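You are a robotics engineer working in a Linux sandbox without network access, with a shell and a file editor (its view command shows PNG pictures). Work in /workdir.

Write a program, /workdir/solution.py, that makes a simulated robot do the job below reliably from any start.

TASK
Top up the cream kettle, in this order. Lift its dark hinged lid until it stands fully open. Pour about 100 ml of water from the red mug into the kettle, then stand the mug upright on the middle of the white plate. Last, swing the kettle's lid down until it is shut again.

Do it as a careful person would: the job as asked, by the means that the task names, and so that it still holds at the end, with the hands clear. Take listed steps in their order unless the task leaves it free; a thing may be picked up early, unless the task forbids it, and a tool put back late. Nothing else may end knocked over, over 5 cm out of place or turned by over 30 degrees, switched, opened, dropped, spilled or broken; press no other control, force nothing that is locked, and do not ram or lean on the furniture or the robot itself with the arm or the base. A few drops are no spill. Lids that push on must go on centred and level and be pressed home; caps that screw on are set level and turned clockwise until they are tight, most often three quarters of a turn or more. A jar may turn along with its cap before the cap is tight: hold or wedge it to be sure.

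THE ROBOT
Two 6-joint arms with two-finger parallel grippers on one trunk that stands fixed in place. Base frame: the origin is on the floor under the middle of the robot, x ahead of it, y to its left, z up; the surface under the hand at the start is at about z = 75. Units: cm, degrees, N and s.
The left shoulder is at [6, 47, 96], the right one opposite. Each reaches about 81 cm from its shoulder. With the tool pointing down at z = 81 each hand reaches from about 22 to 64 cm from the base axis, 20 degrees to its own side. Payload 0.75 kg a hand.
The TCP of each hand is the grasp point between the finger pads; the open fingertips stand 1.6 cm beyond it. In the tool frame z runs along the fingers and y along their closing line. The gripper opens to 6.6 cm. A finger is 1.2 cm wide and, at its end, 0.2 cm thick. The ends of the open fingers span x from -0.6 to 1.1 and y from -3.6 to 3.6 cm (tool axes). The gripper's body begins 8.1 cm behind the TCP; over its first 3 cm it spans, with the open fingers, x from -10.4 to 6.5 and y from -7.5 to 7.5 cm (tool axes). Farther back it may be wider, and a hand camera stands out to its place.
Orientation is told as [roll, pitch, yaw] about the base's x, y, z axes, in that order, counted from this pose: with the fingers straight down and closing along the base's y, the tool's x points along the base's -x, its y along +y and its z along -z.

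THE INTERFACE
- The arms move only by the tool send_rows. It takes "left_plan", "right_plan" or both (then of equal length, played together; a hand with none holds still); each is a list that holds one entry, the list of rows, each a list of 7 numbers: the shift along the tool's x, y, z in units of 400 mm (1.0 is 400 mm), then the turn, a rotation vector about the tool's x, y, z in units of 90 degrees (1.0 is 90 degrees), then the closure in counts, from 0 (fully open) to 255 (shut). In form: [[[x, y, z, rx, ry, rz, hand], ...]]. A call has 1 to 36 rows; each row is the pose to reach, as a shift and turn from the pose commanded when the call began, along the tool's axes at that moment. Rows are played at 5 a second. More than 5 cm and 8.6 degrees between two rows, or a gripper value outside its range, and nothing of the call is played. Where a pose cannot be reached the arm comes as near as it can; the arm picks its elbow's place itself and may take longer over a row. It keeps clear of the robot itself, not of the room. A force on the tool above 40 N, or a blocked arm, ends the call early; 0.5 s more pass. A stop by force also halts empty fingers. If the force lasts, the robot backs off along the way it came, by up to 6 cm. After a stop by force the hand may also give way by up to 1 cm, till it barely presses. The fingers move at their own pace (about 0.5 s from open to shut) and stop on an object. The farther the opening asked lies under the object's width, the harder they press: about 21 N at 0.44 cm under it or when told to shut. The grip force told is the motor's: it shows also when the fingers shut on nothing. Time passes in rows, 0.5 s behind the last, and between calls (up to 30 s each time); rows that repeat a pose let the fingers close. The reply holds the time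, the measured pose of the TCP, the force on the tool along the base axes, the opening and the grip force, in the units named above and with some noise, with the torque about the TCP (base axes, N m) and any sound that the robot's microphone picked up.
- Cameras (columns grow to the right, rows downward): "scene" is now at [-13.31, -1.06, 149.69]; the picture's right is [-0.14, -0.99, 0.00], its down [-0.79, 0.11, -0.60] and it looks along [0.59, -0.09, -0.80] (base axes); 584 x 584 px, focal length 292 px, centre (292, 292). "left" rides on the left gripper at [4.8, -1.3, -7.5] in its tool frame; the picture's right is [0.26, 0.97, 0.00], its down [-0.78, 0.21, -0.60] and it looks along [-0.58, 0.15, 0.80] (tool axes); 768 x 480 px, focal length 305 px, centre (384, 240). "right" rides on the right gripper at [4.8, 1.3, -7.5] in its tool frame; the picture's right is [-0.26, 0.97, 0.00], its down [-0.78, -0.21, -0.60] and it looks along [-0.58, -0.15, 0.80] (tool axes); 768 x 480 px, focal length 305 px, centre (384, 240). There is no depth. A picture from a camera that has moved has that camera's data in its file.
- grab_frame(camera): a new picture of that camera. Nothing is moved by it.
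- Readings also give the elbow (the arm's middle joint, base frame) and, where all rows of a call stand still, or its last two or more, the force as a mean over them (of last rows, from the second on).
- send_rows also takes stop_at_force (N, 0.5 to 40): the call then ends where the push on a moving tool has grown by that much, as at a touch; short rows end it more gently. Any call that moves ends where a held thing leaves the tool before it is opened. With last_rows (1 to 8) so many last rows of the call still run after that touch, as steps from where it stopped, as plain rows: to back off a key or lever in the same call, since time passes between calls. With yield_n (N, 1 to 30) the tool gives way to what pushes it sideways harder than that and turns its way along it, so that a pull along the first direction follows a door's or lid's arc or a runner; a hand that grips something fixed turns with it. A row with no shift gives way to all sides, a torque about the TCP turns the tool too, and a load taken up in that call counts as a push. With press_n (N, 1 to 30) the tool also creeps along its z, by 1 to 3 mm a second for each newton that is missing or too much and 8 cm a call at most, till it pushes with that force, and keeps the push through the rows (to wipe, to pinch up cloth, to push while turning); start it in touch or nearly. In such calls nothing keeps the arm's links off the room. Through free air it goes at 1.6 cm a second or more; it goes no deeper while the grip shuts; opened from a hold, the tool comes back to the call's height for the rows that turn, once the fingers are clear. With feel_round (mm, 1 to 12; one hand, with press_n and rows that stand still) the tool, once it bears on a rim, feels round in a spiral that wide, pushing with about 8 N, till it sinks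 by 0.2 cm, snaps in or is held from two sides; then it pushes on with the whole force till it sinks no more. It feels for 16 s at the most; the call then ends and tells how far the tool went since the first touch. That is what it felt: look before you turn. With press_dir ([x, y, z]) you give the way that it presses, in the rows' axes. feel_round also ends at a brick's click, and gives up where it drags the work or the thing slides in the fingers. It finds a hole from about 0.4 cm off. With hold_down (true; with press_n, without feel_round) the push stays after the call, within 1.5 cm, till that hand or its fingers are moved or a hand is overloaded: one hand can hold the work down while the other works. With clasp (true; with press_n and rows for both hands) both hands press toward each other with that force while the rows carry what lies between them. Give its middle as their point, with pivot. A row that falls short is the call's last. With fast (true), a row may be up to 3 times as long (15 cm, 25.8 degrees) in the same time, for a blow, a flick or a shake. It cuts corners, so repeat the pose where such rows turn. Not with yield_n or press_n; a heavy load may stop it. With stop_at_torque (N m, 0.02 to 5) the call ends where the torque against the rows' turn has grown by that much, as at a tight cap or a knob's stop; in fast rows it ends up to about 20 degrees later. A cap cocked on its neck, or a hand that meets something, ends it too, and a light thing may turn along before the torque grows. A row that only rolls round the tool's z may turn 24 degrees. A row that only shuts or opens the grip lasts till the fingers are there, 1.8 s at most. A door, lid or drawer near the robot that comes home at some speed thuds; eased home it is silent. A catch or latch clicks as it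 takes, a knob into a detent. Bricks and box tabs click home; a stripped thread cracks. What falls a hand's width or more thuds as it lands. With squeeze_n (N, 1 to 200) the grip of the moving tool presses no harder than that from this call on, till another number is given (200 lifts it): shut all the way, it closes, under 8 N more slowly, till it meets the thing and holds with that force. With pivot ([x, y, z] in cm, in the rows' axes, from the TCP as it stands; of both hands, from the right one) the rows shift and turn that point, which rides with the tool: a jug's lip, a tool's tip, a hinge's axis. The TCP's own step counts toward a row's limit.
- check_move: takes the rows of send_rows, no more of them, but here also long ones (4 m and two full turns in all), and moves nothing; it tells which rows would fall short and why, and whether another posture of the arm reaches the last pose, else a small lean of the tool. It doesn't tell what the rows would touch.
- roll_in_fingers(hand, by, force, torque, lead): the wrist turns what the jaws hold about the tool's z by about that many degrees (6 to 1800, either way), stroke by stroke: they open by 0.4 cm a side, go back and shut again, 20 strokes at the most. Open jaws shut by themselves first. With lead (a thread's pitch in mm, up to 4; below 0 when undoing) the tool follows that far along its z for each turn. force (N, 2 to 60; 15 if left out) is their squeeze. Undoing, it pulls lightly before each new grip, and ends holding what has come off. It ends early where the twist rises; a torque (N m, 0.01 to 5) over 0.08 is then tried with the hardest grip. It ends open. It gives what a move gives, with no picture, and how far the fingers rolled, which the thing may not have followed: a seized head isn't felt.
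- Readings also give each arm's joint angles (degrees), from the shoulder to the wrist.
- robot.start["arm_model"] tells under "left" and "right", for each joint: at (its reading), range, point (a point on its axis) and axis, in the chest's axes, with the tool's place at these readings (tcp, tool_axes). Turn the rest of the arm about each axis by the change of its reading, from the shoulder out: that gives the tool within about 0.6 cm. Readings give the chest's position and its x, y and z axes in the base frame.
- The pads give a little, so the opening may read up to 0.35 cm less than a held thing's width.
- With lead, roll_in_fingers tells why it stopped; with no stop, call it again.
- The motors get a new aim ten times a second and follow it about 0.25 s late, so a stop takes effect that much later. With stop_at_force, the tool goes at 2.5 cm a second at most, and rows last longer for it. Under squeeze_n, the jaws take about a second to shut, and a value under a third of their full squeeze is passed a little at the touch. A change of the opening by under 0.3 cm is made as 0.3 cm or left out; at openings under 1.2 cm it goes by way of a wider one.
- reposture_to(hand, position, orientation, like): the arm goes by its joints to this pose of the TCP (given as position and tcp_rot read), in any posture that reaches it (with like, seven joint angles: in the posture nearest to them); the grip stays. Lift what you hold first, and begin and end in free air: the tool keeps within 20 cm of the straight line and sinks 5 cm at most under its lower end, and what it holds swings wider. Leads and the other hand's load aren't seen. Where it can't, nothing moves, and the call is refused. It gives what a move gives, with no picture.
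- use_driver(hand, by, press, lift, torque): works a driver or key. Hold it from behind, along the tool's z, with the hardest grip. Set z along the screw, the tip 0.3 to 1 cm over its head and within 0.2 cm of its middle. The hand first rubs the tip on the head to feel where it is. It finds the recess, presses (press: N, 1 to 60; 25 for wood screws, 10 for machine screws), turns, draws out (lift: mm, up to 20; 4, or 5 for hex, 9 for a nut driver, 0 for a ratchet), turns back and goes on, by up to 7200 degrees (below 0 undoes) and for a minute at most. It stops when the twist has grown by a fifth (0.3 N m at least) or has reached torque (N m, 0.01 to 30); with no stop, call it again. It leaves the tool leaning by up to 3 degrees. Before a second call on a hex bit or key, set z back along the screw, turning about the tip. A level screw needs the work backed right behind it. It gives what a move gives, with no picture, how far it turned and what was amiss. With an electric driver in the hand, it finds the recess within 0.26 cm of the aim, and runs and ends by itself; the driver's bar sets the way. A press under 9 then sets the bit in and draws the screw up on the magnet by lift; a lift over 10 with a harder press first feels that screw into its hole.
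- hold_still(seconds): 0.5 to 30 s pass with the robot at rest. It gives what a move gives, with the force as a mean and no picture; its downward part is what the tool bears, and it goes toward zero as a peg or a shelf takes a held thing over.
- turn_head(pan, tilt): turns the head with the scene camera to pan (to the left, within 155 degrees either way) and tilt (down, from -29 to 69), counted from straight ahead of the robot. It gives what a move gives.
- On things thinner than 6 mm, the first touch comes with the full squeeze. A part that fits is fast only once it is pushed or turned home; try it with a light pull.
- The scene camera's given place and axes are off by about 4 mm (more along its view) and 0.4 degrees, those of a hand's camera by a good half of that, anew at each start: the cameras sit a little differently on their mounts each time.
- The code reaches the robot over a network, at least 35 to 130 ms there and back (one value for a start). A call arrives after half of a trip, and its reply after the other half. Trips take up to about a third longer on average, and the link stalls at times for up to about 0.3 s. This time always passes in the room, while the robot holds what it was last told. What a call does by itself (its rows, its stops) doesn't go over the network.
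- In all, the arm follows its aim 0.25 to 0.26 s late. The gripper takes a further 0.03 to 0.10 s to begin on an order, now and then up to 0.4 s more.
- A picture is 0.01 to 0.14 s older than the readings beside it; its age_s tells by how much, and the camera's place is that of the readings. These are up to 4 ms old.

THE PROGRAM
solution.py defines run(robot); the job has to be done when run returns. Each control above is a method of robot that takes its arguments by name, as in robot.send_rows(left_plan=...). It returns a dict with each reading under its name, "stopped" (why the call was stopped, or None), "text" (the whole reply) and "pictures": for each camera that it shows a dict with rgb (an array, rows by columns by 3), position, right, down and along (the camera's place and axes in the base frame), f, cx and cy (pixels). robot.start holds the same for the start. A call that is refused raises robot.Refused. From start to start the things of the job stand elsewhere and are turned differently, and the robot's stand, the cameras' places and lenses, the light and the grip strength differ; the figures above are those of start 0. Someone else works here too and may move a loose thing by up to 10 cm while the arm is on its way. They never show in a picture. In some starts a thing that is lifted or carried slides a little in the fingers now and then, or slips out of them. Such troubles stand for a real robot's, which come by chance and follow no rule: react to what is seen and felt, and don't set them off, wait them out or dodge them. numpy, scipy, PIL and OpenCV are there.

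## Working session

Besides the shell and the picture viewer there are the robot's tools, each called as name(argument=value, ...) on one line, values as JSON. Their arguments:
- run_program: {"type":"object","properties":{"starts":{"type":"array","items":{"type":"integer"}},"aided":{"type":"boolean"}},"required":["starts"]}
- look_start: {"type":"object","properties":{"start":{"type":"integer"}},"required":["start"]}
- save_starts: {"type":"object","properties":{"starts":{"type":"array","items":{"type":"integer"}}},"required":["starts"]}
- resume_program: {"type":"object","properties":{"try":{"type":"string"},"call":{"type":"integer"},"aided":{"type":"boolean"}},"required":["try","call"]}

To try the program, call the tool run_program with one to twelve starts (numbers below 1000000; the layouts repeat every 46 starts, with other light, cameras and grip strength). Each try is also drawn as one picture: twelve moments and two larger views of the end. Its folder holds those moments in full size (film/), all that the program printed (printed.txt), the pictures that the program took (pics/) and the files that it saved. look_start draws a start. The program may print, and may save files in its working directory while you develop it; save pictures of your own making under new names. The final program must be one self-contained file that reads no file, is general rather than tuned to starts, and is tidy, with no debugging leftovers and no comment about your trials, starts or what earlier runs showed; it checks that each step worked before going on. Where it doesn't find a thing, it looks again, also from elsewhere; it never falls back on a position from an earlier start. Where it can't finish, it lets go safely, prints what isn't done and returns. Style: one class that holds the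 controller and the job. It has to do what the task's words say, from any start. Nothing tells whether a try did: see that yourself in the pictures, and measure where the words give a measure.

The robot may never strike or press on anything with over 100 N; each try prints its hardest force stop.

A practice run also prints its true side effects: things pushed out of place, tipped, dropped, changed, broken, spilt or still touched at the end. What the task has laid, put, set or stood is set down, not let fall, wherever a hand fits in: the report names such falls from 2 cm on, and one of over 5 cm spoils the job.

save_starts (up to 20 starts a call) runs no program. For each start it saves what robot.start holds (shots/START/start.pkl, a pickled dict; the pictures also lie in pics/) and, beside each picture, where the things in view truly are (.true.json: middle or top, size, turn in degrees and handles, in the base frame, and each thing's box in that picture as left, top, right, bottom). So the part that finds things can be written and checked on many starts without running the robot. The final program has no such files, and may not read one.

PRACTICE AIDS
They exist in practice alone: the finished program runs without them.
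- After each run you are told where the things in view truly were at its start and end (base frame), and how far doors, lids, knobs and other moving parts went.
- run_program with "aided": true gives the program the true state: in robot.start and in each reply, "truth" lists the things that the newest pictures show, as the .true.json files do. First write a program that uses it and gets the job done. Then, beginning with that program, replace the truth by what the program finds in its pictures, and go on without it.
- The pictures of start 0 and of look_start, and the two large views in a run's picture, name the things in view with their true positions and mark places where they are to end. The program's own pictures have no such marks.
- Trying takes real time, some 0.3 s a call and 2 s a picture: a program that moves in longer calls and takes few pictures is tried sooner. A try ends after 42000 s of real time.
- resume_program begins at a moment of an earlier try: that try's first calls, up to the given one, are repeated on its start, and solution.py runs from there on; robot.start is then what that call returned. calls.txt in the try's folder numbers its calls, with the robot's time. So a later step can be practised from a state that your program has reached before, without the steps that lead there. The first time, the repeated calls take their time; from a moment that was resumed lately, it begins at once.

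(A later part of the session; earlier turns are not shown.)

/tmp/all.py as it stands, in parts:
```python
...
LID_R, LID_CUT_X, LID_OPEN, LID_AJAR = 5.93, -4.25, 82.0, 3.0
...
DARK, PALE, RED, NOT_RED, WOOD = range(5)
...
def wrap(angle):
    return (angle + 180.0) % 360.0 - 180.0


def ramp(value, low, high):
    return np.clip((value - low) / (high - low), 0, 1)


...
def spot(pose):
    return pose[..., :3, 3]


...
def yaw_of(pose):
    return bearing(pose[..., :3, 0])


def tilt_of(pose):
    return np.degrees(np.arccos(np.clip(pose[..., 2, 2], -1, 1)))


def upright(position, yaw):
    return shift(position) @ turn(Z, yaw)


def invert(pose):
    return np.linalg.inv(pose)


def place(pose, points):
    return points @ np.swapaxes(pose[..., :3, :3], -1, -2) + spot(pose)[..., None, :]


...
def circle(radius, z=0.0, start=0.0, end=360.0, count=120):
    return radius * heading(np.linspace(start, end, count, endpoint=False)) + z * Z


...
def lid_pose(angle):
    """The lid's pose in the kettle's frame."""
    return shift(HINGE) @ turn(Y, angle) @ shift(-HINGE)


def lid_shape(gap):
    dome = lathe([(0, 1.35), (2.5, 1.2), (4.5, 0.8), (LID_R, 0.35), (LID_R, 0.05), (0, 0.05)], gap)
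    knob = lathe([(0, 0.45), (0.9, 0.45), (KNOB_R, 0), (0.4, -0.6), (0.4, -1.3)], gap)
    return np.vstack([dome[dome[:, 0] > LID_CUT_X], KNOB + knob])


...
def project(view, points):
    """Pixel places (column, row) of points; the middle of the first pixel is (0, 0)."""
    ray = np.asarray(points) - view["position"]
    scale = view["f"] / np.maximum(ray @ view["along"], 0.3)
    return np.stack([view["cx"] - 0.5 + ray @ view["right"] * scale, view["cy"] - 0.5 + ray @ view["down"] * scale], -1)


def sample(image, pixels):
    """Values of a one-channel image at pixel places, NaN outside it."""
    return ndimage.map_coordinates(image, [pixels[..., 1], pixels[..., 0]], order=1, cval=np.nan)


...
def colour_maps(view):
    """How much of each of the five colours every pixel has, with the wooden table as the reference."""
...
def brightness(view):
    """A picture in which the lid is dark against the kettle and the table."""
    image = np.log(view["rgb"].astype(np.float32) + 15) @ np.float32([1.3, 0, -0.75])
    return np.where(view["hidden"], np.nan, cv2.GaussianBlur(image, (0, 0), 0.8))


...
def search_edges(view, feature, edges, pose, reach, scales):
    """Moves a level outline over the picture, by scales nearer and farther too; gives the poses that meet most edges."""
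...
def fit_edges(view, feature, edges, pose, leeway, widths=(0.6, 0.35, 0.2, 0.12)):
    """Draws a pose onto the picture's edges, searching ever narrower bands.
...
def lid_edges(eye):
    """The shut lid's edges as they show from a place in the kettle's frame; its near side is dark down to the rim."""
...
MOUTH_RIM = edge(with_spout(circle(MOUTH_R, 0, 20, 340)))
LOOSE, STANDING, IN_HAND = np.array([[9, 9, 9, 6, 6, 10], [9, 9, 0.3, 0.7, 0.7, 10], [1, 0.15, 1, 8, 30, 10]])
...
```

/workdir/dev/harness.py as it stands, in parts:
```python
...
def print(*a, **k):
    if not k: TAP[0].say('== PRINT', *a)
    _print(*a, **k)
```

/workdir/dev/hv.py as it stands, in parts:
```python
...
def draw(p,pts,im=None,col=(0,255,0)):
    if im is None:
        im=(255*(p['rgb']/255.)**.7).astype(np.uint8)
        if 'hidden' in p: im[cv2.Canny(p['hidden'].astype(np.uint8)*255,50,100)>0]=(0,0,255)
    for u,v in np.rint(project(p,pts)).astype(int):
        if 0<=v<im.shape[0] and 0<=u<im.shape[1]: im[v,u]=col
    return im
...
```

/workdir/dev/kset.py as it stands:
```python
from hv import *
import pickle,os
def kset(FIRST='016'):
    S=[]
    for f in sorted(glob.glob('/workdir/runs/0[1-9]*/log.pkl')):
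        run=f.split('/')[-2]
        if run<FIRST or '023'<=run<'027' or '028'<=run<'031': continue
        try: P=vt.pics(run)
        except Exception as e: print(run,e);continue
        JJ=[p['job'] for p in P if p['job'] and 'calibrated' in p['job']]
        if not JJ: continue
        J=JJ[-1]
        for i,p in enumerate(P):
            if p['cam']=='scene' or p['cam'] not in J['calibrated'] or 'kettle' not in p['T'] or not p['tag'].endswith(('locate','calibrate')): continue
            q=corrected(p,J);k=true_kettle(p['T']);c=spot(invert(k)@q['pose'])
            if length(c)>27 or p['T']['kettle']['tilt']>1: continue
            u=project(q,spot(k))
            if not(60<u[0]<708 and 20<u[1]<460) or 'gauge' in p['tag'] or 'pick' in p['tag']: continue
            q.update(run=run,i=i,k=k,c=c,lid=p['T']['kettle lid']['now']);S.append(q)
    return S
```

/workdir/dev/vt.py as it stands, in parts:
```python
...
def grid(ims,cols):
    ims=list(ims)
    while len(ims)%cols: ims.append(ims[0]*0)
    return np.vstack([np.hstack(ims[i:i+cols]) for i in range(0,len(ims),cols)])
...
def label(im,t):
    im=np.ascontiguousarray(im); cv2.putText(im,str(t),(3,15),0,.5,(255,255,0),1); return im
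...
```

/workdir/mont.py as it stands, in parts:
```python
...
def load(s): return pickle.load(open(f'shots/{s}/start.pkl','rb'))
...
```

```bash
cd /workdir/dev; cat hv.py harness.py; ls -la /workdir/runs/027_start34 /workdir/runs/022_start3 /workdir/runs/016_start4
```

```text
import time,vt,sys,glob
_s=''.join(open(f).read() for f in sorted(glob.glob('/workdir/src/[a-g]_*.py')));open('/tmp/all.py','w').write(_s);exec(compile(_s,'/tmp/all.py','exec'))
np.set_printoptions(precision=2,suppress=True,linewidth=200)
def toolof(p,h=None):
    h=h or p['cam'];l=p['last'];r=l[h+'_tcp_rot']
    return shift(np.array(l[h+'_position']))@turn(Z,r[2])@turn(Y,r[1])@turn(X,r[0])@DOWN
def prep(p):
    p['hidden']=finger_mask(p,toolof(p),p['last'][p['cam']+'_gripper_width']);return p
def draw(p,pts,im=None,col=(0,255,0)):
    if im is None:
        im=(255*(p['rgb']/255.)**.7).astype(np.uint8)
        if 'hidden' in p: im[cv2.Canny(p['hidden'].astype(np.uint8)*255,50,100)>0]=(0,0,255)
    for u,v in np.rint(project(p,pts)).astype(int):
        if 0<=v<im.shape[0] and 0<=u<im.shape[1]: im[v,u]=col
    return im
def true_mug(T): return upright(np.r_[(T['mug']['centre']-1.9*heading(T['mug']['yaw']))[:2],T['mug']['centre'][2]+4.75],T['mug']['yaw'])
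def true_kettle(T):
    y=T['kettle']['yaw'];return upright(np.r_[(T['kettle']['centre']-2.8*heading(y))[:2],94.6],y)
def true_plate(T): return shift(np.r_[T['side plate']['centre'][:2],77.2])
def corrected(p,J=None):
    J=J or p['job'];h=p['cam'];p=dict(p);t0=toolof(p);P=np.eye(4);P[:3]=np.column_stack([p[k] for k in ('right','down','along','position')])
    t1=tool_of(h,joints_of(h,t0)+J['offsets'][h]);P=t1@shift(J['camera_shift'][h])@invert(t0)@P;p.update(zip(('right','down','along','position'),P[:3].T));p['pose']=P;p['tool']=t1
    p['hidden']=finger_mask(p,t1,p['last'][h+'_gripper_width']);return p


import pickle, sys, time, traceback
np.set_printoptions(precision=2, suppress=True, linewidth=220)
class Tap:
    """Wraps the robot: logs every call with the truth."""
    def __init__(s, robot):
        s.r = robot; s.start = robot.start; s.Refused = robot.Refused; s.log = []; s.T = {}; s.f = open('dev.txt', 'w'); s.n = 0; s.np = 0; s.job = None
        s.take(robot.start, 'start')
    def take(s, rep, tag):
        for t in rep.get('truth') or []:
            if t['name'] == 'mug' and abs(t['size'][1] - 7.8) > .05: continue
            s.T[t['name']] = t
        rep = dict(rep)
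        if s.job is not None:
            j = s.job; rep['job'] = dict(things={k: v.copy() for k, v in j.things.items()}, mug_in_tool=j.mug_in_tool, holder=j.holder, lid_angle=j.lid_angle, offsets=dict(j.offsets), camera_shift=dict(j.camera_shift), calibrated=set(j.calibrated), commanded=dict(j.commanded), aimed=dict(j.aimed))
        s.log.append((tag, rep))
    def say(s, *a): print(*a, file=s.f)
    def truth(s):
        T = s.T
        if not all(k in T for k in ('kettle lid', 'kettle', 'mug')): return ''
        return f"| lid {T['kettle lid']['now']} K {T['kettle']['centre']} {T['kettle']['yaw']} {T['kettle']['tilt']} M {T['mug']['centre']} {T['mug']['yaw']} {T['mug']['tilt']}".replace(', ', ',')
    def __getattr__(s, name):
        def call(**kw):
            st = [f.name for f in traceback.extract_stack()[:-1]]
            st = [n for n in st[st.index('dev_run') + 1:] if n not in ('send', '<genexpr>', '<lambda>', 'picture', 'run', 'attempt')]
            tag = '>'.join(st[-3:])
            rep = getattr(s.r, name)(**kw); s.n += 1; s.take(rep, tag); s.log[-1][1]['args'] = kw
            if name == 'grab_frame':
                s.say(s.n, tag, 'PIC', s.np, kw['camera']); s.np += 1
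            else:
                s.np += len(rep.get('pictures') or {})
                h = 'right' if 'right_plan' in kw else 'left' if 'left_plan' in kw else (s.job and s.job.holder) or 'left'
                ex = {k: v for k, v in rep.items() if not k.startswith(('left', 'right', 'chest', 'head')) and k not in ('text', 'truth', 'pictures', 'time_s', 'stops so far') and v is not None}
                err = np.array(rep[h + '_position']) - spot(s.job.aimed[h])
                s.say(s.n, tag, h[0], 't', rep['time_s'], np.round(rep[h + '_position'], 1), 'e', np.round(err, 1), 'F', np.round(rep[h + '_force']).astype(int), 'w', rep[h + '_gripper_width'], s.truth(), ex or '')
            return rep
        return call
    def true(s, name):
        T = s.T
        if name == 'mug': return upright(np.r_[(T['mug']['centre'] - 1.9 * heading(T['mug']['yaw']))[:2], T['mug']['centre'][2] + 4.75], T['mug']['yaw'])
        if name == 'kettle': return upright(np.r_[(T['kettle']['centre'] - 2.8 * heading(T['kettle']['yaw']))[:2], 94.6], T['kettle']['yaw'])
        return shift(np.r_[T['side plate']['centre'][:2], 77.2])
def dev_run(robot, make, body):
    tap = Tap(robot); TAP[:] = [tap]; t0 = time.process_time()
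    try:
        job = make(tap); tap.job = job; body(job, tap)
    except Exception:
        tap.say(traceback.format_exc()); print(traceback.format_exc()[-200:])
    finally:
        tap.say('cpu', time.process_time() - t0); tap.f.close()
        P = [p for _, r in tap.log for p in (r.get('pictures') or {}).values()]
        for i in range(0, len(P), 30): pickle.dump([p.pop('rgb') for p in P[i:i + 30]], open('rgb%02d.pkl' % (i // 30), 'wb'))
        pickle.dump(tap.log, open('log.pkl', 'wb'))
def fmt(p): return f'{spot(p)} {twist_of(p)}'

class Dev(KettleJob):
    holder = property(lambda s: s.worker if s.mug_in_tool is not None else None)
    def sighting(s, hand, name, view):
        LAST.clear(); p = super().sighting(hand, name, view); t = s.robot
        t.say('     sight', name, None if p is None else (f'{spot(p) - spot(t.true(name))} {twist_of(p @ invert(t.true(name))).round(1)}' if t.T else spot(p)), 'share %.2f' % max(LAST)); return p
    def calibrate(s, hand):
        if hand in s.calibrated: return
        super().calibrate(hand); s.robot.say('== CAL', hand, s.offsets[hand], s.camera_shift[hand])
    def see_hold(s):
        LAST.clear()
        try: v = super().see_hold()
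        finally:
            t = s.robot; m = s.held_mug()
            t.say('== hold', spot(invert(s.mug_in_tool))[2].round(1), np.degrees(np.arcsin(s.mug_in_tool[:2, 2])).round(1), 'w', s.width(s.worker), 'tilt %.1f' % tilt_of(m), 'sh %.2f' % max(LAST),
              *((t.T['mug']['tilt'], 'err', (place(m, np.array([[1.9, 0, -4.75]]))[0] - t.T['mug']['centre']).round(1)) if t.T else ()))
        return v
    def gauge(s, hand):
        DEP.clear(); v = super().gauge(hand); s.robot.say('== gauge %.0f' % v, np.array(DEP)); return v
    def survey(s):
        super().survey(); s.robot.say('== survey lid', s.lid_angle, *[f'{k} {spot(v).round(1)} {yaw_of(v):.0f} q{FOUND[k]["quality"]:.2f}' for k, v in s.things.items() if k in FOUND])
    def confirm(s, name):
        BARE.clear()
        try: super().confirm(name)
        finally: s.robot.say('== confirm', name, np.array(BARE))
LAST, DEP, BARE, FOUND, TAP = [], [], [], {}, []
def _spy(name, note):
    f = globals()[name]
    def g(*a, **k):
        r = f(*a, **k); note(r, *a); return r
    globals()[name] = g
_spy('fit_edges', lambda r, *a: LAST.append(r[1])); _spy('water_depth', lambda r, *a: DEP.append(r)); _spy('bare_share', lambda r, *a: BARE.append(r)); _spy('find_things', lambda r, *a: FOUND.update(r))
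_spy('best_plan', lambda r, plans, why: TAP[0].say('== plan', why, '%.1f' % min(p[0] for p in plans), *[getattr(x, '__name__', x) for x in r if np.ndim(x) < 2]))
_print = print
def print(*a, **k):
    if not k: TAP[0].say('== PRINT', *a)
    _print(*a, **k)
/workdir/runs/016_start4:
total 14012
drwxr-xr-x  2 agent agent     4096 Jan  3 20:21 .
drwxr-xr-x 72 agent agent     4096 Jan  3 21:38 ..
-rw-r--r--  1 agent agent      819 Jan  1  1970 calls.txt
-rw-r--r--  1 agent agent     6262 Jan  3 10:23 dev.txt
-rw-r--r--  1 agent agent   963592 Jan  1  1970 film.png
-rw-r--r--  1 agent agent 13310154 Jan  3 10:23 log.pkl
-rw-r--r--  1 agent agent        0 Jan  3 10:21 printed.txt
-rw-r--r--  1 agent agent    48476 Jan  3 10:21 solution.py

/workdir/runs/022_start3:
total 1120
drwxr-xr-x  2 agent agent    4096 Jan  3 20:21 .
drwxr-xr-x 72 agent agent    4096 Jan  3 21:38 ..
-rw-r--r--  1 agent agent    5285 Jan  1  1970 calls.txt
-rw-r--r--  1 agent agent   35223 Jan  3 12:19 dev.txt
-rw-r--r--  1 agent agent 1016348 Jan  1  1970 film.png
-rw-r--r--  1 agent agent     510 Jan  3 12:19 printed.txt
-rw-r--r--  1 agent agent   67227 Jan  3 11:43 solution.py

/workdir/runs/027_start34:
total 93616
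drwxr-xr-x  2 agent agent     4096 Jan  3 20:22 .
drwxr-xr-x 72 agent agent     4096 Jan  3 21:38 ..
-rw-r--r--  1 agent agent     6734 Jan  1  1970 calls.txt
-rw-r--r--  1 agent agent    44475 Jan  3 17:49 dev.txt
-rw-r--r--  1 agent agent  1010232 Jan  1  1970 film.png
-rw-r--r--  1 agent agent  1448576 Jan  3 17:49 log.pkl
-rw-r--r--  1 agent agent      269 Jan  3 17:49 printed.txt
-rw-r--r--  1 agent agent 33013658 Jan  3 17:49 rgb00.pkl
-rw-r--r--  1 agent agent 33013658 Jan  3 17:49 rgb01.pkl
-rw-r--r--  1 agent agent 27235562 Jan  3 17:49 rgb02.pkl
-rw-r--r--  1 agent agent    68834 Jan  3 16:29 solution.py
```

```bash
cd /workdir/dev; cat > q17.py <<'E'
from kset import *
S=kset('016');print(len(S))
for s in S: s.pop('last',None)
pickle.dump(S,open('/tmp/kset.pkl','wb'))
O=[s for s in S if s['lid']>70];C=[s for s in S if s['lid']<5 and 'calib' not in s['tag']]
print(len(O),len(C),[ (s['run'],s['lid']) for s in S if 5<=s['lid']<=70])
ims=[]
for s in O[::max(1,len(O)//12)][:12]+C[::len(C)//4][:4]:
    im=draw(s,place(s['k']@lid_pose(82),circle(LID_R,0.2,-136,136)))
    ims.append(vt.label(cv2.resize(im,None,fx=.5,fy=.5,interpolation=cv2.INTER_AREA),f"{s['run']} {s['i']} {s['lid']}"))
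vt.out(vt.grid(ims,4))
E
python3 q17.py
```

```text
212
29 75 []
```

View /workdir/v/a.png

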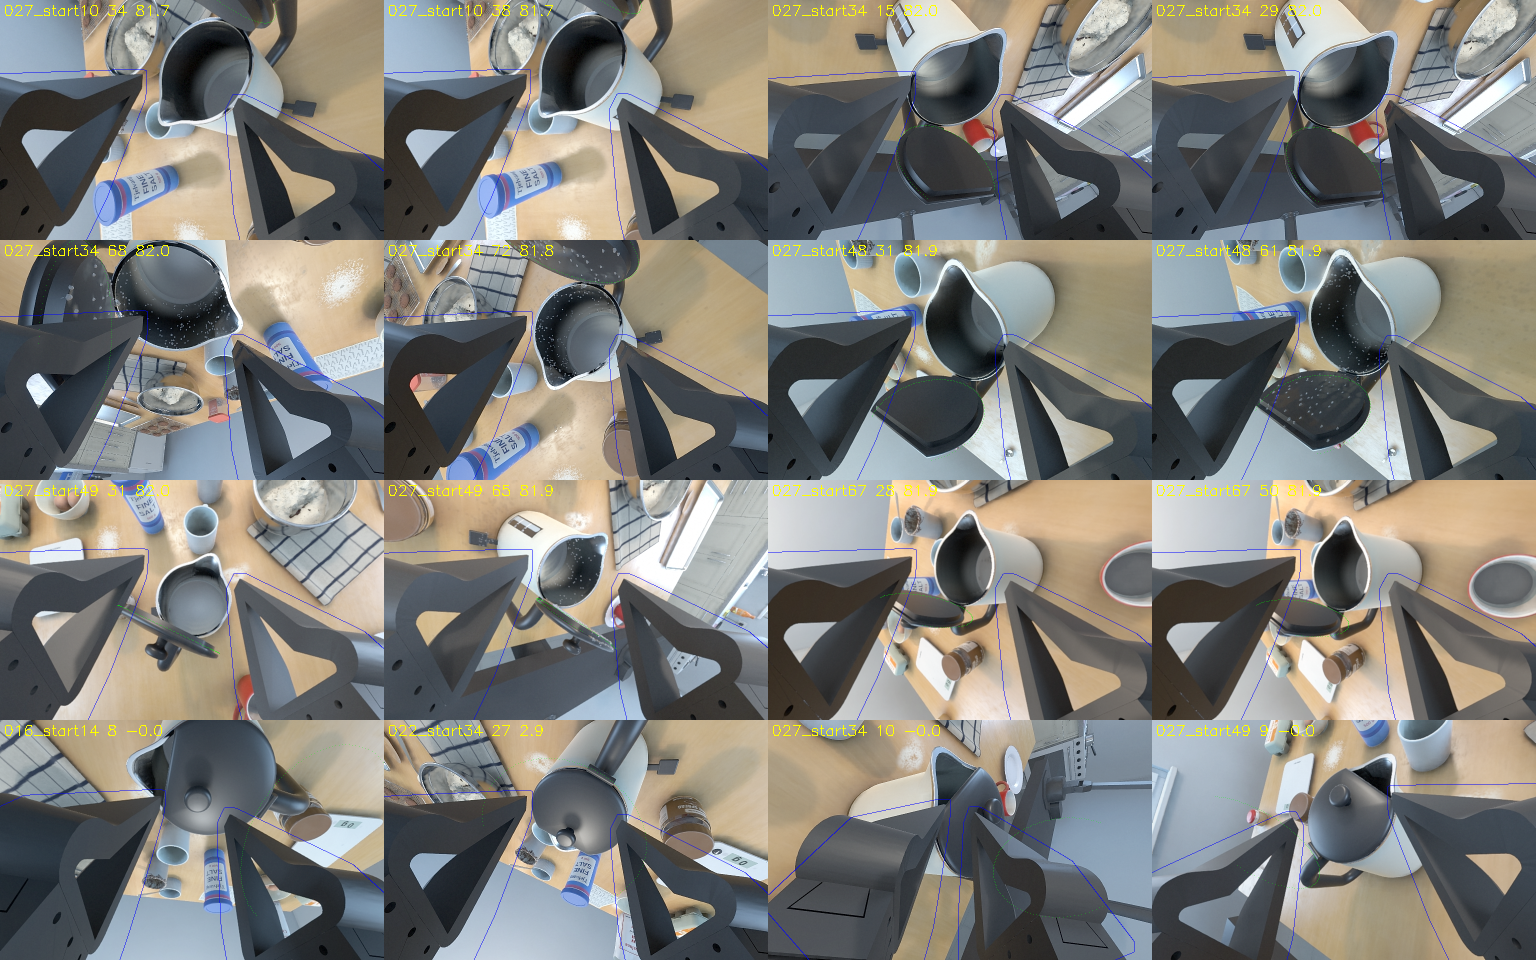

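```bash
cd /workdir/dev; cat > q18.py <<'E'
from hv import *
import pickle
from multiprocessing import Pool
S=pickle.load(open('/tmp/kset.pkl','rb'))
def best(s,E,k): 
    f=brightness(s);return max((fit_edges(s,f,E,r,STANDING) for r in search_edges(s,f,E,k,5.,[1.])),key=lambda x:x[1])
def one(n):
    s=S[n];rng=np.random.default_rng(n)
    k=s['k']@upright(np.r_[rng.normal(0,.5,2),rng.normal(0,.12)],rng.normal(0,3));E=lid_edges(spot(invert(k)@s['pose']))
    return best(s,E,k),best(s,MOUTH_RIM,k)
with Pool(2) as P: R=P.map(one,range(len(S)))
pickle.dump(R,open('/tmp/kfit.pkl','wb'))
E
export OMP_NUM_THREADS=1 OPENBLAS_NUM_THREADS=1; time python3 q18.py
cat > q19.py <<'E'
from hv import *
import pickle
S=pickle.load(open('/tmp/kset.pkl','rb'));R=pickle.load(open('/tmp/kfit.pkl','rb'))
def rim_share(view,k):
    im=np.where(view['hidden'],np.nan,np.log(view['rgb'][...,2]+15.))
    sides=np.vstack([circle(1,0,s,s+95,40) for s in (35,-130)])
    rim,inside=(sample(im,project(view,place(k,r*sides))) for r in (5.65,5.1))
    d=(rim-inside);d=d[np.isfinite(d)]
    return ramp(d,.2,.5).mean() if len(d) else np.nan,len(d)
def lid_dark(view,k):
    m=colour_maps(view)[DARK];m=np.where(view['hidden'],np.nan,m)
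    d=sample(m,project(view,place(k@lid_pose(82),lid_shape(.5))));d=d[np.isfinite(d)]
    return d.mean() if len(d) else np.nan,len(d)
rows=[]
for s,((pl,a),(pm,b)) in zip(S,R):
    p=pl if a>b else pm
    rows.append((s['lid']>70,'reach' in s['tag'],rim_share(s,pm)[0],f"{s['run']} {s['i']} {s['tag'][-22:]} lid {s['lid']} sh {a:.2f} {b:.2f} rimL %.2f %d rimM %.2f %d dark %.2f %d"%(*rim_share(s,pl),*rim_share(s,pm),*lid_dark(s,p)),(spot(pm)-spot(s['k'])).round(1)))
for r in sorted([r for r in rows if r[0]],key=lambda r:r[2]): print(*r[3:])
print()
for r in sorted([r for r in rows if not r[0]],key=lambda r:-np.nan_to_num(r[2]))[:25]: print(*r[3:])
E
python3 q19.py
```

```text
027_start34 29 pour>inspect>locate lid 82.0 sh 0.76 0.78 rimL 0.20 76 rimM 0.58 72 dark 0.97 941 [0.4 0.2 0.1]
027_start34 72 ing_lid>inspect>locate lid 81.8 sh 0.62 0.53 rimL 0.11 66 rimM 0.59 66 dark 0.82 753 [-0.1  0.4  0.2]
027_start34 75 ing_lid>inspect>locate lid 81.8 sh 0.64 0.80 rimL 0.29 80 rimM 0.62 80 dark 0.73 361 [0.4 0.4 0.1]
027_start34 66 ing_lid>inspect>locate lid 81.9 sh 0.76 0.79 rimL 0.23 73 rimM 0.69 66 dark 0.92 934 [0.4 0.2 0.1]
027_start34 68 hut_lid>inspect>locate lid 82.0 sh 0.67 0.61 rimL 0.13 67 rimM 0.69 54 dark 0.89 302 [-0.3  0.5  0.3]
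027_start49 31 pour>inspect>locate lid 82.0 sh 0.48 0.65 rimL 0.16 58 rimM 0.70 64 dark 0.75 880 [-0.4 -0.1  0. ]
027_start77 15 ing_lid>inspect>locate lid 82.0 sh 0.48 0.78 rimL 0.28 78 rimM 0.73 80 dark 0.96 832 [-0.   0.2  0.3]
027_start10 34 unlatch>inspect>locate lid 81.7 sh 0.49 0.59 rimL 0.02 68 rimM 0.77 70 dark 0.80 268 [0.3 0.9 0.2]
027_start49 61 ing_lid>inspect>locate lid 81.9 sh 0.68 0.70 rimL 0.87 80 rimM 0.78 80 dark 0.84 941 [-0.   0.4  0. ]
027_start34 15 ing_lid>inspect>locate lid 82.0 sh 0.76 0.87 rimL 0.22 63 rimM 0.81 61 dark 0.98 922 [0.4 0.2 0.1]
027_start48 33 pour>inspect>locate lid 81.9 sh 0.40 0.79 rimL 0.00 57 rimM 0.81 63 dark 0.93 867 [-0.4 -0.8 -0.2]
027_start49 65 ing_lid>inspect>locate lid 81.9 sh 0.63 0.68 rimL 0.88 80 rimM 0.81 80 dark 0.91 941 [ 0.1  0.4 -0.1]
027_start10 73 ing_lid>inspect>locate lid 81.7 sh 0.56 0.83 rimL 0.86 72 rimM 0.84 71 dark 0.55 305 [0.7 0.8 0. ]
027_start48 61 ing_lid>inspect>locate lid 81.9 sh 0.43 0.82 rimL 0.11 56 rimM 0.85 61 dark 0.92 899 [-0.4 -0.8 -0.1]
027_start48 31 ing_lid>inspect>locate lid 81.9 sh 0.43 0.85 rimL 0.08 53 rimM 0.87 59 dark 0.93 909 [-0.4 -0.8 -0.1]
027_start10 36 ing_lid>inspect>locate lid 81.7 sh 0.51 0.80 rimL 0.42 80 rimM 0.88 80 dark 0.86 233 [0.6 0.8 0. ]
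027_start10 38 pour>inspect>locate lid 81.7 sh 0.45 0.81 rimL 0.18 80 rimM 0.88 80 dark 0.84 230 [0.6 0.8 0. ]
027_start77 70 ing_lid>inspect>locate lid 81.9 sh 0.59 0.84 rimL 0.30 80 rimM 0.89 80 dark 0.95 842 [0.  0.4 0.3]
027_start34 17 pour>inspect>locate lid 82.0 sh 0.39 0.71 rimL 0.51 76 rimM 0.90 63 dark 0.98 927 [0.1 0.5 0.2]
027_start67 75 pour>inspect>locate lid 81.9 sh 0.52 0.80 rimL 0.52 80 rimM 0.94 80 dark 0.77 857 [0.6 0.3 0. ]
027_start67 28 pour>inspect>locate lid 81.9 sh 0.41 0.82 rimL 0.15 80 rimM 0.95 80 dark 0.87 771 [0.6 0.2 0.1]
027_start67 39 pour>inspect>locate lid 81.9 sh 0.53 0.83 rimL 0.52 80 rimM 0.95 80 dark 0.75 865 [ 0.6  0.3 -0. ]
027_start49 23 ing_lid>inspect>locate lid 82.0 sh 0.69 0.78 rimL 0.69 80 rimM 0.96 80 dark 0.85 941 [0.  0.3 0. ]
027_start77 30 pour>inspect>locate lid 82.0 sh 0.49 0.80 rimL 0.19 77 rimM 0.96 80 dark 0.96 833 [-0.   0.4  0.4]
027_start67 50 pour>inspect>locate lid 81.9 sh 0.44 0.83 rimL 0.12 80 rimM 0.97 80 dark 0.91 733 [0.5 0.2 0.1]
027_start67 89 pour>inspect>locate lid 81.9 sh 0.40 0.82 rimL 0.12 80 rimM 0.98 80 dark 0.90 752 [0.6 0.2 0.1]
027_start34 69 shut_lid>reach>locate lid 82.0 sh 0.57 0.84 rimL 0.13 44 rimM 1.00 44 dark 0.61 281 [0.1 0.4 0.1]
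027_start67 26 ing_lid>inspect>locate lid 81.9 sh 0.46 0.88 rimL 0.00 50 rimM 1.00 49 dark 0.95 341 [0.7 0.2 0.1]
027_start67 61 pour>inspect>locate lid 81.9 sh 0.42 0.88 rimL 0.10 54 rimM 1.00 49 dark 0.92 359 [0.7 0.2 0.1]

016_start16 8 ake_knob>locate>locate lid -0.0 sh 0.76 0.50 rimL 0.22 31 rimM 0.77 29 dark 0.47 375 [0.2 1.6 0.7]
027_start77 10 unlatch>reach>locate lid -0.0 sh 0.65 0.46 rimL 0.23 49 rimM 0.73 48 dark 0.07 781 [ 0.8  0.9 -0.1]
027_start67 20 ct>calibrate>calibrate lid 2.9 sh 0.71 0.59 rimL 0.05 60 rimM 0.64 58 dark 0.13 462 [ 0.4  0.2 -0.1]
027_start48 13 ct>calibrate>calibrate lid 2.8 sh 0.99 0.50 rimL 0.00 55 rimM 0.62 51 dark 0.85 624 [ 0.5 -0.3  0.1]
027_start48 26 unlatch>reach>locate lid 2.9 sh 0.54 0.68 rimL 0.00 49 rimM 0.62 46 dark 0.00 660 [ 1.2 -0.7  0.1]
016_start33 3 dy>calibrate>calibrate lid -0.0 sh 0.69 0.55 rimL 0.03 51 rimM 0.54 58 dark 0.24 784 [0.5 0.6 0.2]
017_start33 2 dy>calibrate>calibrate lid -0.0 sh 0.80 0.40 rimL 0.06 63 rimM 0.54 63 dark 0.45 404 [0.5 0.7 0.2]
027_start48 14 ct>calibrate>calibrate lid 2.8 sh 0.61 0.49 rimL 0.09 77 rimM 0.54 74 dark 0.39 480 [-0.7 -0.8 -0. ]
018_start4 2 dy>calibrate>calibrate lid -0.0 sh 1.01 0.52 rimL 0.00 55 rimM 0.54 46 dark 0.65 721 [-0.9 -0.1  0.2]
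016_start33 2 dy>calibrate>calibrate lid -0.0 sh 0.79 0.37 rimL 0.05 63 rimM 0.54 67 dark 0.44 417 [ 0.7  0.7 -0.1]
027_start48 66 hut_lid>inspect>locate lid -0.0 sh 0.83 0.47 rimL 0.10 77 rimM 0.53 73 dark 0.45 512 [-0.7 -0.7  0. ]
027_start48 10 unlatch>reach>locate lid -0.0 sh 0.66 0.71 rimL 0.00 52 rimM 0.53 52 dark 0.01 577 [ 0.8 -1.1  0.1]
017_start4 8 body>locate>locate lid -0.0 sh 0.64 0.45 rimL 0.00 41 rimM 0.52 40 dark 0.12 698 [0.6 0.3 0. ]
022_start34 2 ct>calibrate>calibrate lid -0.0 sh 0.87 0.49 rimL 0.38 56 rimM 0.52 47 dark 0.58 735 [0.2 0.6 0.3]
027_start49 20 ing_lid>inspect>locate lid 2.9 sh 0.84 0.42 rimL 0.15 67 rimM 0.52 63 dark 0.63 450 [-0.6 -0.4  0.1]
016_start24 8 ake_knob>locate>locate lid -0.0 sh 0.86 0.50 rimL 0.23 31 rimM 0.51 34 dark 0.48 337 [ 1.  -0.1  0.2]
027_start10 2 ct>calibrate>calibrate lid -0.0 sh 0.77 0.42 rimL 0.29 74 rimM 0.51 61 dark 0.38 638 [ 0.8  1.1 -0. ]
017_start4 2 dy>calibrate>calibrate lid -0.0 sh 0.99 0.46 rimL 0.00 57 rimM 0.50 47 dark 0.64 728 [-0.8 -0.2  0.2]
018_start33 2 dy>calibrate>calibrate lid -0.0 sh 0.81 0.36 rimL 0.06 63 rimM 0.50 62 dark 0.45 391 [ 0.6  0.6 -0. ]
016_start4 7 alibrate>locate>locate lid -0.0 sh 0.85 0.44 rimL 0.08 80 rimM 0.50 80 dark 0.19 621 [-0.9 -0.4  0.2]
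017_start4 7 alibrate>locate>locate lid -0.0 sh 0.84 0.44 rimL 0.08 80 rimM 0.50 80 dark 0.14 565 [-0.9 -0.4  0.2]
027_start48 19 ing_lid>inspect>locate lid 2.8 sh 0.65 0.50 rimL 0.01 80 rimM 0.50 80 dark 0.39 588 [-0.7 -0.7  0.1]
018_start4 6 dy>calibrate>calibrate lid -0.0 sh 0.86 0.44 rimL 0.08 80 rimM 0.50 80 dark 0.14 563 [-1.  -0.3  0.2]
017_start4 6 dy>calibrate>calibrate lid -0.0 sh 0.82 0.45 rimL 0.08 80 rimM 0.50 80 dark 0.14 565 [-0.9 -0.4  0.2]
027_start49 15 ct>calibrate>calibrate lid 2.9 sh 0.86 0.35 rimL 0.15 68 rimM 0.49 62 dark 0.63 534 [-0.6 -0.4  0.2]
real	1m15.806s
user	2m27.877s
sys	0m0.690s
```

```bash
cd /workdir/dev; cat > q19.py <<'E'
from hv import *
import pickle
S=pickle.load(open('/tmp/kset.pkl','rb'));R=pickle.load(open('/tmp/kfit.pkl','rb'))
def d(s,p): return f"{(spot(p)-spot(s['k'])).round(1)} t{tilt_of(p):.1f} y{wrap(yaw_of(p)-yaw_of(s['k'])):.0f}"
for s,((pl,a),(pm,b)) in zip(S,R):
    if s['lid']>70 or a<b+.2 or a<.66: print(f"{s['run']} {s['i']} {s['tag'][-14:]} lid {s['lid']} c {s['c'].round()} sh {a:.2f} {b:.2f}",d(s,pl),d(s,pm))
z=np.array([(spot(pl)-spot(s['k']))[2] for s,((pl,a),_) in zip(S,R) if s['lid']<70]);print(np.percentile(z,[0,5,50,95,100]))
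E
python3 q19.py
```

```text
016_start33 3 rate>calibrate lid -0.0 c [-12.  -5.  15.] sh 0.69 0.55 [-0.2  0.7  0. ] t0.4 y-1 [0.5 0.6 0.2] t0.2 y9
016_start4 8 >locate>locate lid -0.0 c [-4. 11. 11.] sh 0.83 0.75 [-0.4 -0.4  0.1] t0.1 y0 [-1.  -0.3  1. ] t0.6 y2
017_start33 3 rate>calibrate lid -0.0 c [-12.  -5.  15.] sh 0.72 0.54 [-0.2  0.7  0. ] t0.4 y-1 [0.5 0.5 0.1] t0.1 y-2
017_start4 8 >locate>locate lid -0.0 c [-11.   5.  12.] sh 0.64 0.45 [-0.4 -0.5  0.2] t0.3 y2 [0.6 0.3 0. ] t0.0 y-3
018_start33 3 rate>calibrate lid -0.0 c [-12.  -5.  15.] sh 0.64 0.41 [-0.2  0.6  0.3] t0.5 y-1 [ 0.9  0.2 -0.1] t0.1 y7
018_start4 8 >locate>locate lid -0.0 c [-11.   5.  12.] sh 0.63 0.46 [-0.6 -0.5  0.3] t0.4 y3 [0.3 0.1 0.2] t0.1 y-3
022_start34 27 inspect>locate lid 2.9 c [12. -0. 15.] sh 0.65 0.37 [0.5 0.1 0.1] t0.1 y2 [-0.1  0.1  0.1] t0.1 y5
027_start10 13 b>reach>locate lid 2.9 c [ 2. -3. 15.] sh 0.63 0.40 [1.1 0.6 0.3] t0.1 y-1 [0.4 0.9 0.2] t0.1 y-3
027_start10 15 inspect>locate lid 2.9 c [ -1. -12.  14.] sh 0.54 0.52 [0.8 0.6 0.2] t0.4 y5 [ 1.4 -0.6  0.2] t0.1 y13
027_start10 30 inspect>locate lid 2.9 c [  1. -12.  15.] sh 0.65 0.44 [1.  0.7 0.3] t0.3 y-2 [0.4 1.  0.1] t0.1 y-6
027_start10 34 inspect>locate lid 81.7 c [  1. -11.  15.] sh 0.49 0.59 [ 0.8  1.2 -0.4] t0.3 y-7 [0.3 0.9 0.2] t0.2 y-2
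027_start10 36 inspect>locate lid 81.7 c [  0. -13.  14.] sh 0.51 0.80 [ 1.   0.9 -0.6] t0.6 y-6 [0.6 0.8 0. ] t0.1 y-2
027_start10 38 inspect>locate lid 81.7 c [  1. -13.  15.] sh 0.45 0.81 [ 0.9  1.  -0.5] t0.5 y-7 [0.6 0.8 0. ] t0.1 y-3
027_start10 73 inspect>locate lid 81.7 c [  1. -11.  14.] sh 0.56 0.83 [ 0.8  0.6 -0.1] t0.1 y-1 [0.7 0.8 0. ] t0.2 y-2
027_start10 76 inspect>locate lid 2.9 c [  1. -12.  15.] sh 0.60 0.46 [0.8 0.7 0.3] t0.5 y-1 [0.4 1.  0. ] t0.0 y-5
027_start34 10 h>reach>locate lid -0.0 c [ -9. -11.  10.] sh 0.75 0.57 [0.4 0.  0.1] t0.1 y-3 [-0.3 -1.3 -0.1] t0.1 y7
027_start34 15 inspect>locate lid 82.0 c [ -6. -11.  14.] sh 0.76 0.87 [ 0.2 -0.  -0.4] t0.1 y-2 [0.4 0.2 0.1] t0.1 y-4
027_start34 17 inspect>locate lid 82.0 c [ -4. -15.  10.] sh 0.39 0.71 [ 0.1 -0.4 -0.2] t0.3 y3 [0.1 0.5 0.2] t0.0 y-1
027_start34 29 inspect>locate lid 82.0 c [ -6. -11.  14.] sh 0.76 0.78 [ 0.2 -0.1 -0.3] t0.1 y-2 [0.4 0.2 0.1] t0.2 y-4
027_start34 66 inspect>locate lid 81.9 c [ -6. -11.  14.] sh 0.76 0.79 [ 0.2 -0.1 -0.4] t0.2 y-2 [0.4 0.2 0.1] t0.2 y-4
027_start34 68 inspect>locate lid 82.0 c [ 0. -9. 14.] sh 0.67 0.61 [ 0.2  0.2 -0.3] t0.4 y-1 [-0.3  0.5  0.3] t0.3 y-4
027_start34 69 d>reach>locate lid 82.0 c [-0. -7. 13.] sh 0.57 0.84 [ 0.2  0.5 -0.6] t0.2 y-6 [0.1 0.4 0.1] t0.2 y-3
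027_start34 72 inspect>locate lid 81.8 c [-2. -8. 17.] sh 0.62 0.53 [ 0.3  0.4 -0.7] t0.3 y-6 [-0.1  0.4  0.2] t0.2 y-4
027_start34 75 inspect>locate lid 81.8 c [-10.  -8.  15.] sh 0.64 0.80 [ 0.1  0.1 -0.8] t0.7 y-5 [0.4 0.4 0.1] t0.1 y2
027_start34 81 d>reach>locate lid 2.9 c [-7. -2. 16.] sh 0.65 0.63 [ 0.3 -0.  -0. ] t0.2 y2 [ 0.6 -0.4  0.1] t0.1 y4
027_start48 10 h>reach>locate lid -0.0 c [-13.   8.  10.] sh 0.66 0.71 [ 0.5 -1.1 -0.3] t0.3 y-6 [ 0.8 -1.1  0.1] t0.2 y-6
027_start48 14 rate>calibrate lid 2.8 c [ 5. 11. 14.] sh 0.61 0.49 [-0.1 -0.8 -0.1] t0.2 y2 [-0.7 -0.8 -0. ] t0.1 y5
027_start48 19 inspect>locate lid 2.8 c [ 5. 11. 13.] sh 0.65 0.50 [-0.2 -0.9  0. ] t0.3 y-3 [-0.7 -0.7  0.1] t0.1 y-4
027_start48 22 inspect>locate lid 2.9 c [-8. 10. 13.] sh 0.78 0.63 [-0.1 -0.9 -0. ] t0.3 y-2 [-0.3 -1.4  0.8] t0.5 y-1
027_start48 26 h>reach>locate lid 2.9 c [-13.   8.   9.] sh 0.54 0.68 [ 0.2 -1.1  0.1] t0.2 y2 [ 1.2 -0.7  0.1] t0.0 y-9
027_start48 31 inspect>locate lid 81.9 c [-8. 11. 13.] sh 0.43 0.85 [-1.2 -1.  -0.2] t0.2 y6 [-0.4 -0.8 -0.1] t0.4 y1
027_start48 33 inspect>locate lid 81.9 c [-7. 11. 13.] sh 0.40 0.79 [-1.2 -1.4 -0.2] t0.2 y4 [-0.4 -0.8 -0.2] t0.3 y-0
027_start48 61 inspect>locate lid 81.9 c [-7. 10. 14.] sh 0.43 0.82 [-1.1 -1.  -0.3] t0.2 y5 [-0.4 -0.8 -0.1] t0.4 y1
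027_start49 10 h>reach>locate lid -0.0 c [-2. 14.  4.] sh 0.54 0.42 [ 0.7 -0.7  0. ] t0.2 y-0 [ 0.8 -1.  -0.2] t0.1 y-0
027_start49 13 rate>calibrate lid 2.9 c [  1. -11.  13.] sh 0.66 0.50 [ 0.1 -0.1  0.1] t0.3 y-2 [ 0.2 -0.6  0.4] t0.1 y-0
027_start49 18 rate>calibrate lid 2.9 c [  1. -12.  13.] sh 0.63 0.50 [ 0.  -0.1 -0. ] t0.2 y-2 [ 0.1 -0.2  0.5] t0.3 y-0
027_start49 23 inspect>locate lid 82.0 c [  1. -10.  21.] sh 0.69 0.78 [ 0.1 -0.2 -0.4] t0.4 y-4 [0.  0.3 0. ] t0.2 y-5
027_start49 31 inspect>locate lid 82.0 c [ 2.  3. 23.] sh 0.48 0.65 [-0.5 -0.5 -0.2] t0.0 y6 [-0.4 -0.1  0. ] t0.0 y2
027_start49 61 inspect>locate lid 81.9 c [  2. -15.  18.] sh 0.68 0.70 [ 0.1 -0.2 -0.6] t0.7 y-5 [-0.   0.4  0. ] t0.1 y-3
027_start49 65 inspect>locate lid 81.9 c [  2. -15.  18.] sh 0.63 0.68 [ 0.1 -0.2 -0.5] t0.7 y-5 [ 0.1  0.4 -0.1] t0.3 y-5
027_start49 71 d>reach>locate lid 2.9 c [-3. -4. 16.] sh 0.65 0.57 [-0.  0.  0.] t0.1 y-3 [0.  0.2 0.1] t0.0 y-4
027_start67 10 h>reach>locate lid -0.0 c [-14.   3.  10.] sh 0.65 0.57 [ 0.7  0.  -0.2] t0.6 y-3 [ 1.4  0.6 -0.1] t0.2 y-7
027_start67 14 h>reach>locate lid 2.9 c [-13.   3.  11.] sh 0.78 0.64 [0.8 0.  0.1] t0.3 y-2 [ 1.8  0.9 -0.2] t0.1 y-1
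027_start67 17 rate>calibrate lid 2.9 c [ 7. -1. 17.] sh 0.65 0.29 [ 0.8 -0.1  0.1] t0.1 y-7 [ 3.6 -4.  -0.3] t0.0 y-13
027_start67 19 rate>calibrate lid 2.9 c [ 1. 12. 14.] sh 0.21 0.43 [3.8 3.6 0.1] t0.2 y5 [ 0.4 -0.   0.1] t0.1 y6
027_start67 20 rate>calibrate lid 2.9 c [ 5. 11. 14.] sh 0.71 0.59 [0.8 0.1 0.3] t0.4 y-1 [ 0.4  0.2 -0.1] t0.2 y1
027_start67 24 b>reach>locate lid 2.9 c [ 6.  1. 14.] sh 0.76 0.58 [ 0.9 -0.1  0.2] t0.2 y-0 [0.4 0.2 0.1] t0.0 y-0
027_start67 26 inspect>locate lid 81.9 c [-3. 11. 14.] sh 0.46 0.88 [ 0.3  0.  -0.2] t0.1 y7 [0.7 0.2 0.1] t0.3 y2
027_start67 28 inspect>locate lid 81.9 c [-3. 14. 18.] sh 0.41 0.82 [-0.1 -0.4  0.1] t0.0 y3 [0.6 0.2 0.1] t0.2 y-2
027_start67 39 inspect>locate lid 81.9 c [ 2. 15. 17.] sh 0.53 0.83 [ 1.3  0.3 -0.3] t0.2 y-5 [ 0.6  0.3 -0. ] t0.1 y-1
027_start67 50 inspect>locate lid 81.9 c [-4. 15. 17.] sh 0.44 0.83 [ 1.2  0.3 -0. ] t0.1 y-6 [0.5 0.2 0.1] t0.2 y1
027_start67 61 inspect>locate lid 81.9 c [-2. 11. 14.] sh 0.42 0.88 [ 0.1 -0.4  0.1] t0.1 y2 [0.7 0.2 0.1] t0.2 y-2
027_start67 75 inspect>locate lid 81.9 c [ 2. 15. 18.] sh 0.52 0.80 [ 1.3  0.3 -0.2] t0.3 y-5 [0.6 0.3 0. ] t0.1 y0
027_start67 89 inspect>locate lid 81.9 c [-4. 15. 17.] sh 0.40 0.82 [ 0.1  0.1 -0.2] t0.1 y7 [0.6 0.2 0.1] t0.2 y0
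027_start77 10 h>reach>locate lid -0.0 c [-14.   4.  10.] sh 0.65 0.46 [0.3 0.2 0. ] t0.3 y0 [ 0.8  0.9 -0.1] t0.1 y0
027_start77 15 inspect>locate lid 82.0 c [-6. 10. 15.] sh 0.48 0.78 [-0.5  0.2 -0. ] t0.2 y3 [-0.   0.2  0.3] t0.1 y3
027_start77 30 inspect>locate lid 82.0 c [-7. 11. 16.] sh 0.49 0.80 [-0.3  0.1 -0.2] t0.3 y5 [-0.   0.4  0.4] t0.2 y4
027_start77 70 inspect>locate lid 81.9 c [-7. 10. 14.] sh 0.59 0.84 [ 0.3  0.1 -0.6] t0.5 y0 [0.  0.4 0.3] t0.2 y4
027_start77 73 inspect>locate lid 2.9 c [-6. 11. 15.] sh 0.64 0.39 [ 0.5 -0.3 -0. ] t0.4 y1 [ 1.4 -1.2 -0.3] t0.1 y-5
[-0.47 -0.23  0.03  0.3   0.6 ]
```

```bash
cd /workdir/dev; cat > q19.py <<'E'
from hv import *
import pickle
S=pickle.load(open('/tmp/kset.pkl','rb'));R=pickle.load(open('/tmp/kfit.pkl','rb'))
def rim_share(view,k,lo,hi,lo2,hi2):
    im=np.where(view['hidden'],np.nan,np.log(view['rgb'][...,2]+15.))
    sides=np.vstack([circle(1,0,s,s+105,40) for s in (20,-125)])
    v=sample(im,project(view,place(k,np.arange(4.4,7.0,.05)[:,None,None]*sides)))
    n=9
    seen=np.isfinite(v[8:-8]).all(0)
    v=v[:,seen]
    ridge=np.nan_to_num(ramp(v[n:-n]-v[:-2*n],lo,hi)*ramp(v[n:-n]-v[2*n:],lo2,hi2)).max(0)
    return ridge.mean() if seen.any() else 0,seen.sum()
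for par in [(.3,.6,.05,.2),(.4,.8,.05,.2),(.4,.8,.1,.3),(.5,.9,.2,.4),(.3,.6,.3,.6)]:
    rows=[]
    for s,((pl,a),(pm,b)) in zip(S,R):
        p=pl if a>b else pm
        rows.append((s['lid']>70,*rim_share(s,p,*par),f"{s['run']} {s['i']}"))
    print(par)
    print([f'{r[1]:.2f} {r[3][9:]}' for r in sorted([r for r in rows if r[0]],key=lambda r:r[1])[:8]])
    print([f'{r[1]:.2f} {r[3][9:]}' for r in sorted([r for r in rows if not r[0]],key=lambda r:-r[1])[:8]])
E
python3 q19.py
```

```text
(0.3, 0.6, 0.05, 0.2)
['0.54 49 23', '0.79 49 31', '0.81 34 68', '0.82 34 66', '0.82 10 36', '0.83 34 29', '0.84 10 38', '0.84 49 65']
['0.77 16 8', '0.63 34 2', '0.56 48 67', '0.54 34 3', '0.53 4 2', '0.53 4 2', '0.53 77 13', '0.52 10 4']
(0.4, 0.8, 0.05, 0.2)
['0.53 49 23', '0.75 49 31', '0.78 34 66', '0.80 49 65', '0.81 34 29', '0.81 10 36', '0.81 34 68', '0.82 10 38']
['0.48 34 2', '0.44 67 17', '0.43 77 13', '0.43 4 2', '0.43 16 8', '0.42 48 17', '0.42 4 2', '0.40 4 2']
(0.4, 0.8, 0.1, 0.3)
['0.50 49 23', '0.70 49 65', '0.73 49 61', '0.74 34 66', '0.74 10 34', '0.75 49 31', '0.76 10 73', '0.76 34 68']
['0.40 67 17', '0.36 49 68', '0.36 34 2', '0.35 67 24', '0.33 16 8', '0.32 34 24', '0.31 4 2', '0.31 4 2']
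(0.5, 0.9, 0.2, 0.4)
['0.46 49 65', '0.47 49 61', '0.48 49 23', '0.63 34 66', '0.65 10 34', '0.66 10 73', '0.72 10 36', '0.72 49 31']
['0.35 49 68', '0.35 67 17', '0.31 67 24', '0.26 77 7', '0.26 48 12', '0.25 49 10', '0.23 34 78', '0.22 4 8']
(0.3, 0.6, 0.3, 0.6)
['0.19 49 65', '0.20 49 61', '0.27 49 23', '0.53 34 66', '0.55 34 75', '0.56 67 26', '0.57 10 34', '0.59 67 50']
['0.36 67 17', '0.34 49 68', '0.30 67 24', '0.29 34 10', '0.27 4 8', '0.25 34 10', '0.25 77 7', '0.24 48 12']
```

```bash
cd /workdir/dev; cat > q20.py <<'E'
from hv import *
import pickle
S=pickle.load(open('/tmp/kset.pkl','rb'));R=pickle.load(open('/tmp/kfit.pkl','rb'))
W=['49 23','49 65','49 31','34 72','67 17','49 68','67 19','10 15','10 76','48 14','10 34','49 18']
ims=[]
for s,((pl,a),(pm,b)) in zip(S,R):
    if s['run'][:3]=='027' and f"{s['run'][9:]} {s['i']}" in W:
        E=lid_edges(s['c'])
        im=draw(s,place(pl,E[:,:3]),col=(255,0,0)) if s['lid']<70 else draw(s,place(pm,MOUTH_RIM[:,:3]))
        u,v=project(s,spot(s['k']))
        ims.append(vt.label(cv2.getRectSubPix(im,(380,330),(int(u)+.5,int(v)+.5)),f"{s['run'][9:]} {s['i']} {a:.2f} {b:.2f}"))
vt.out(vt.grid(ims,4))
E
python3 q20.py
```

```text
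(no output)
```

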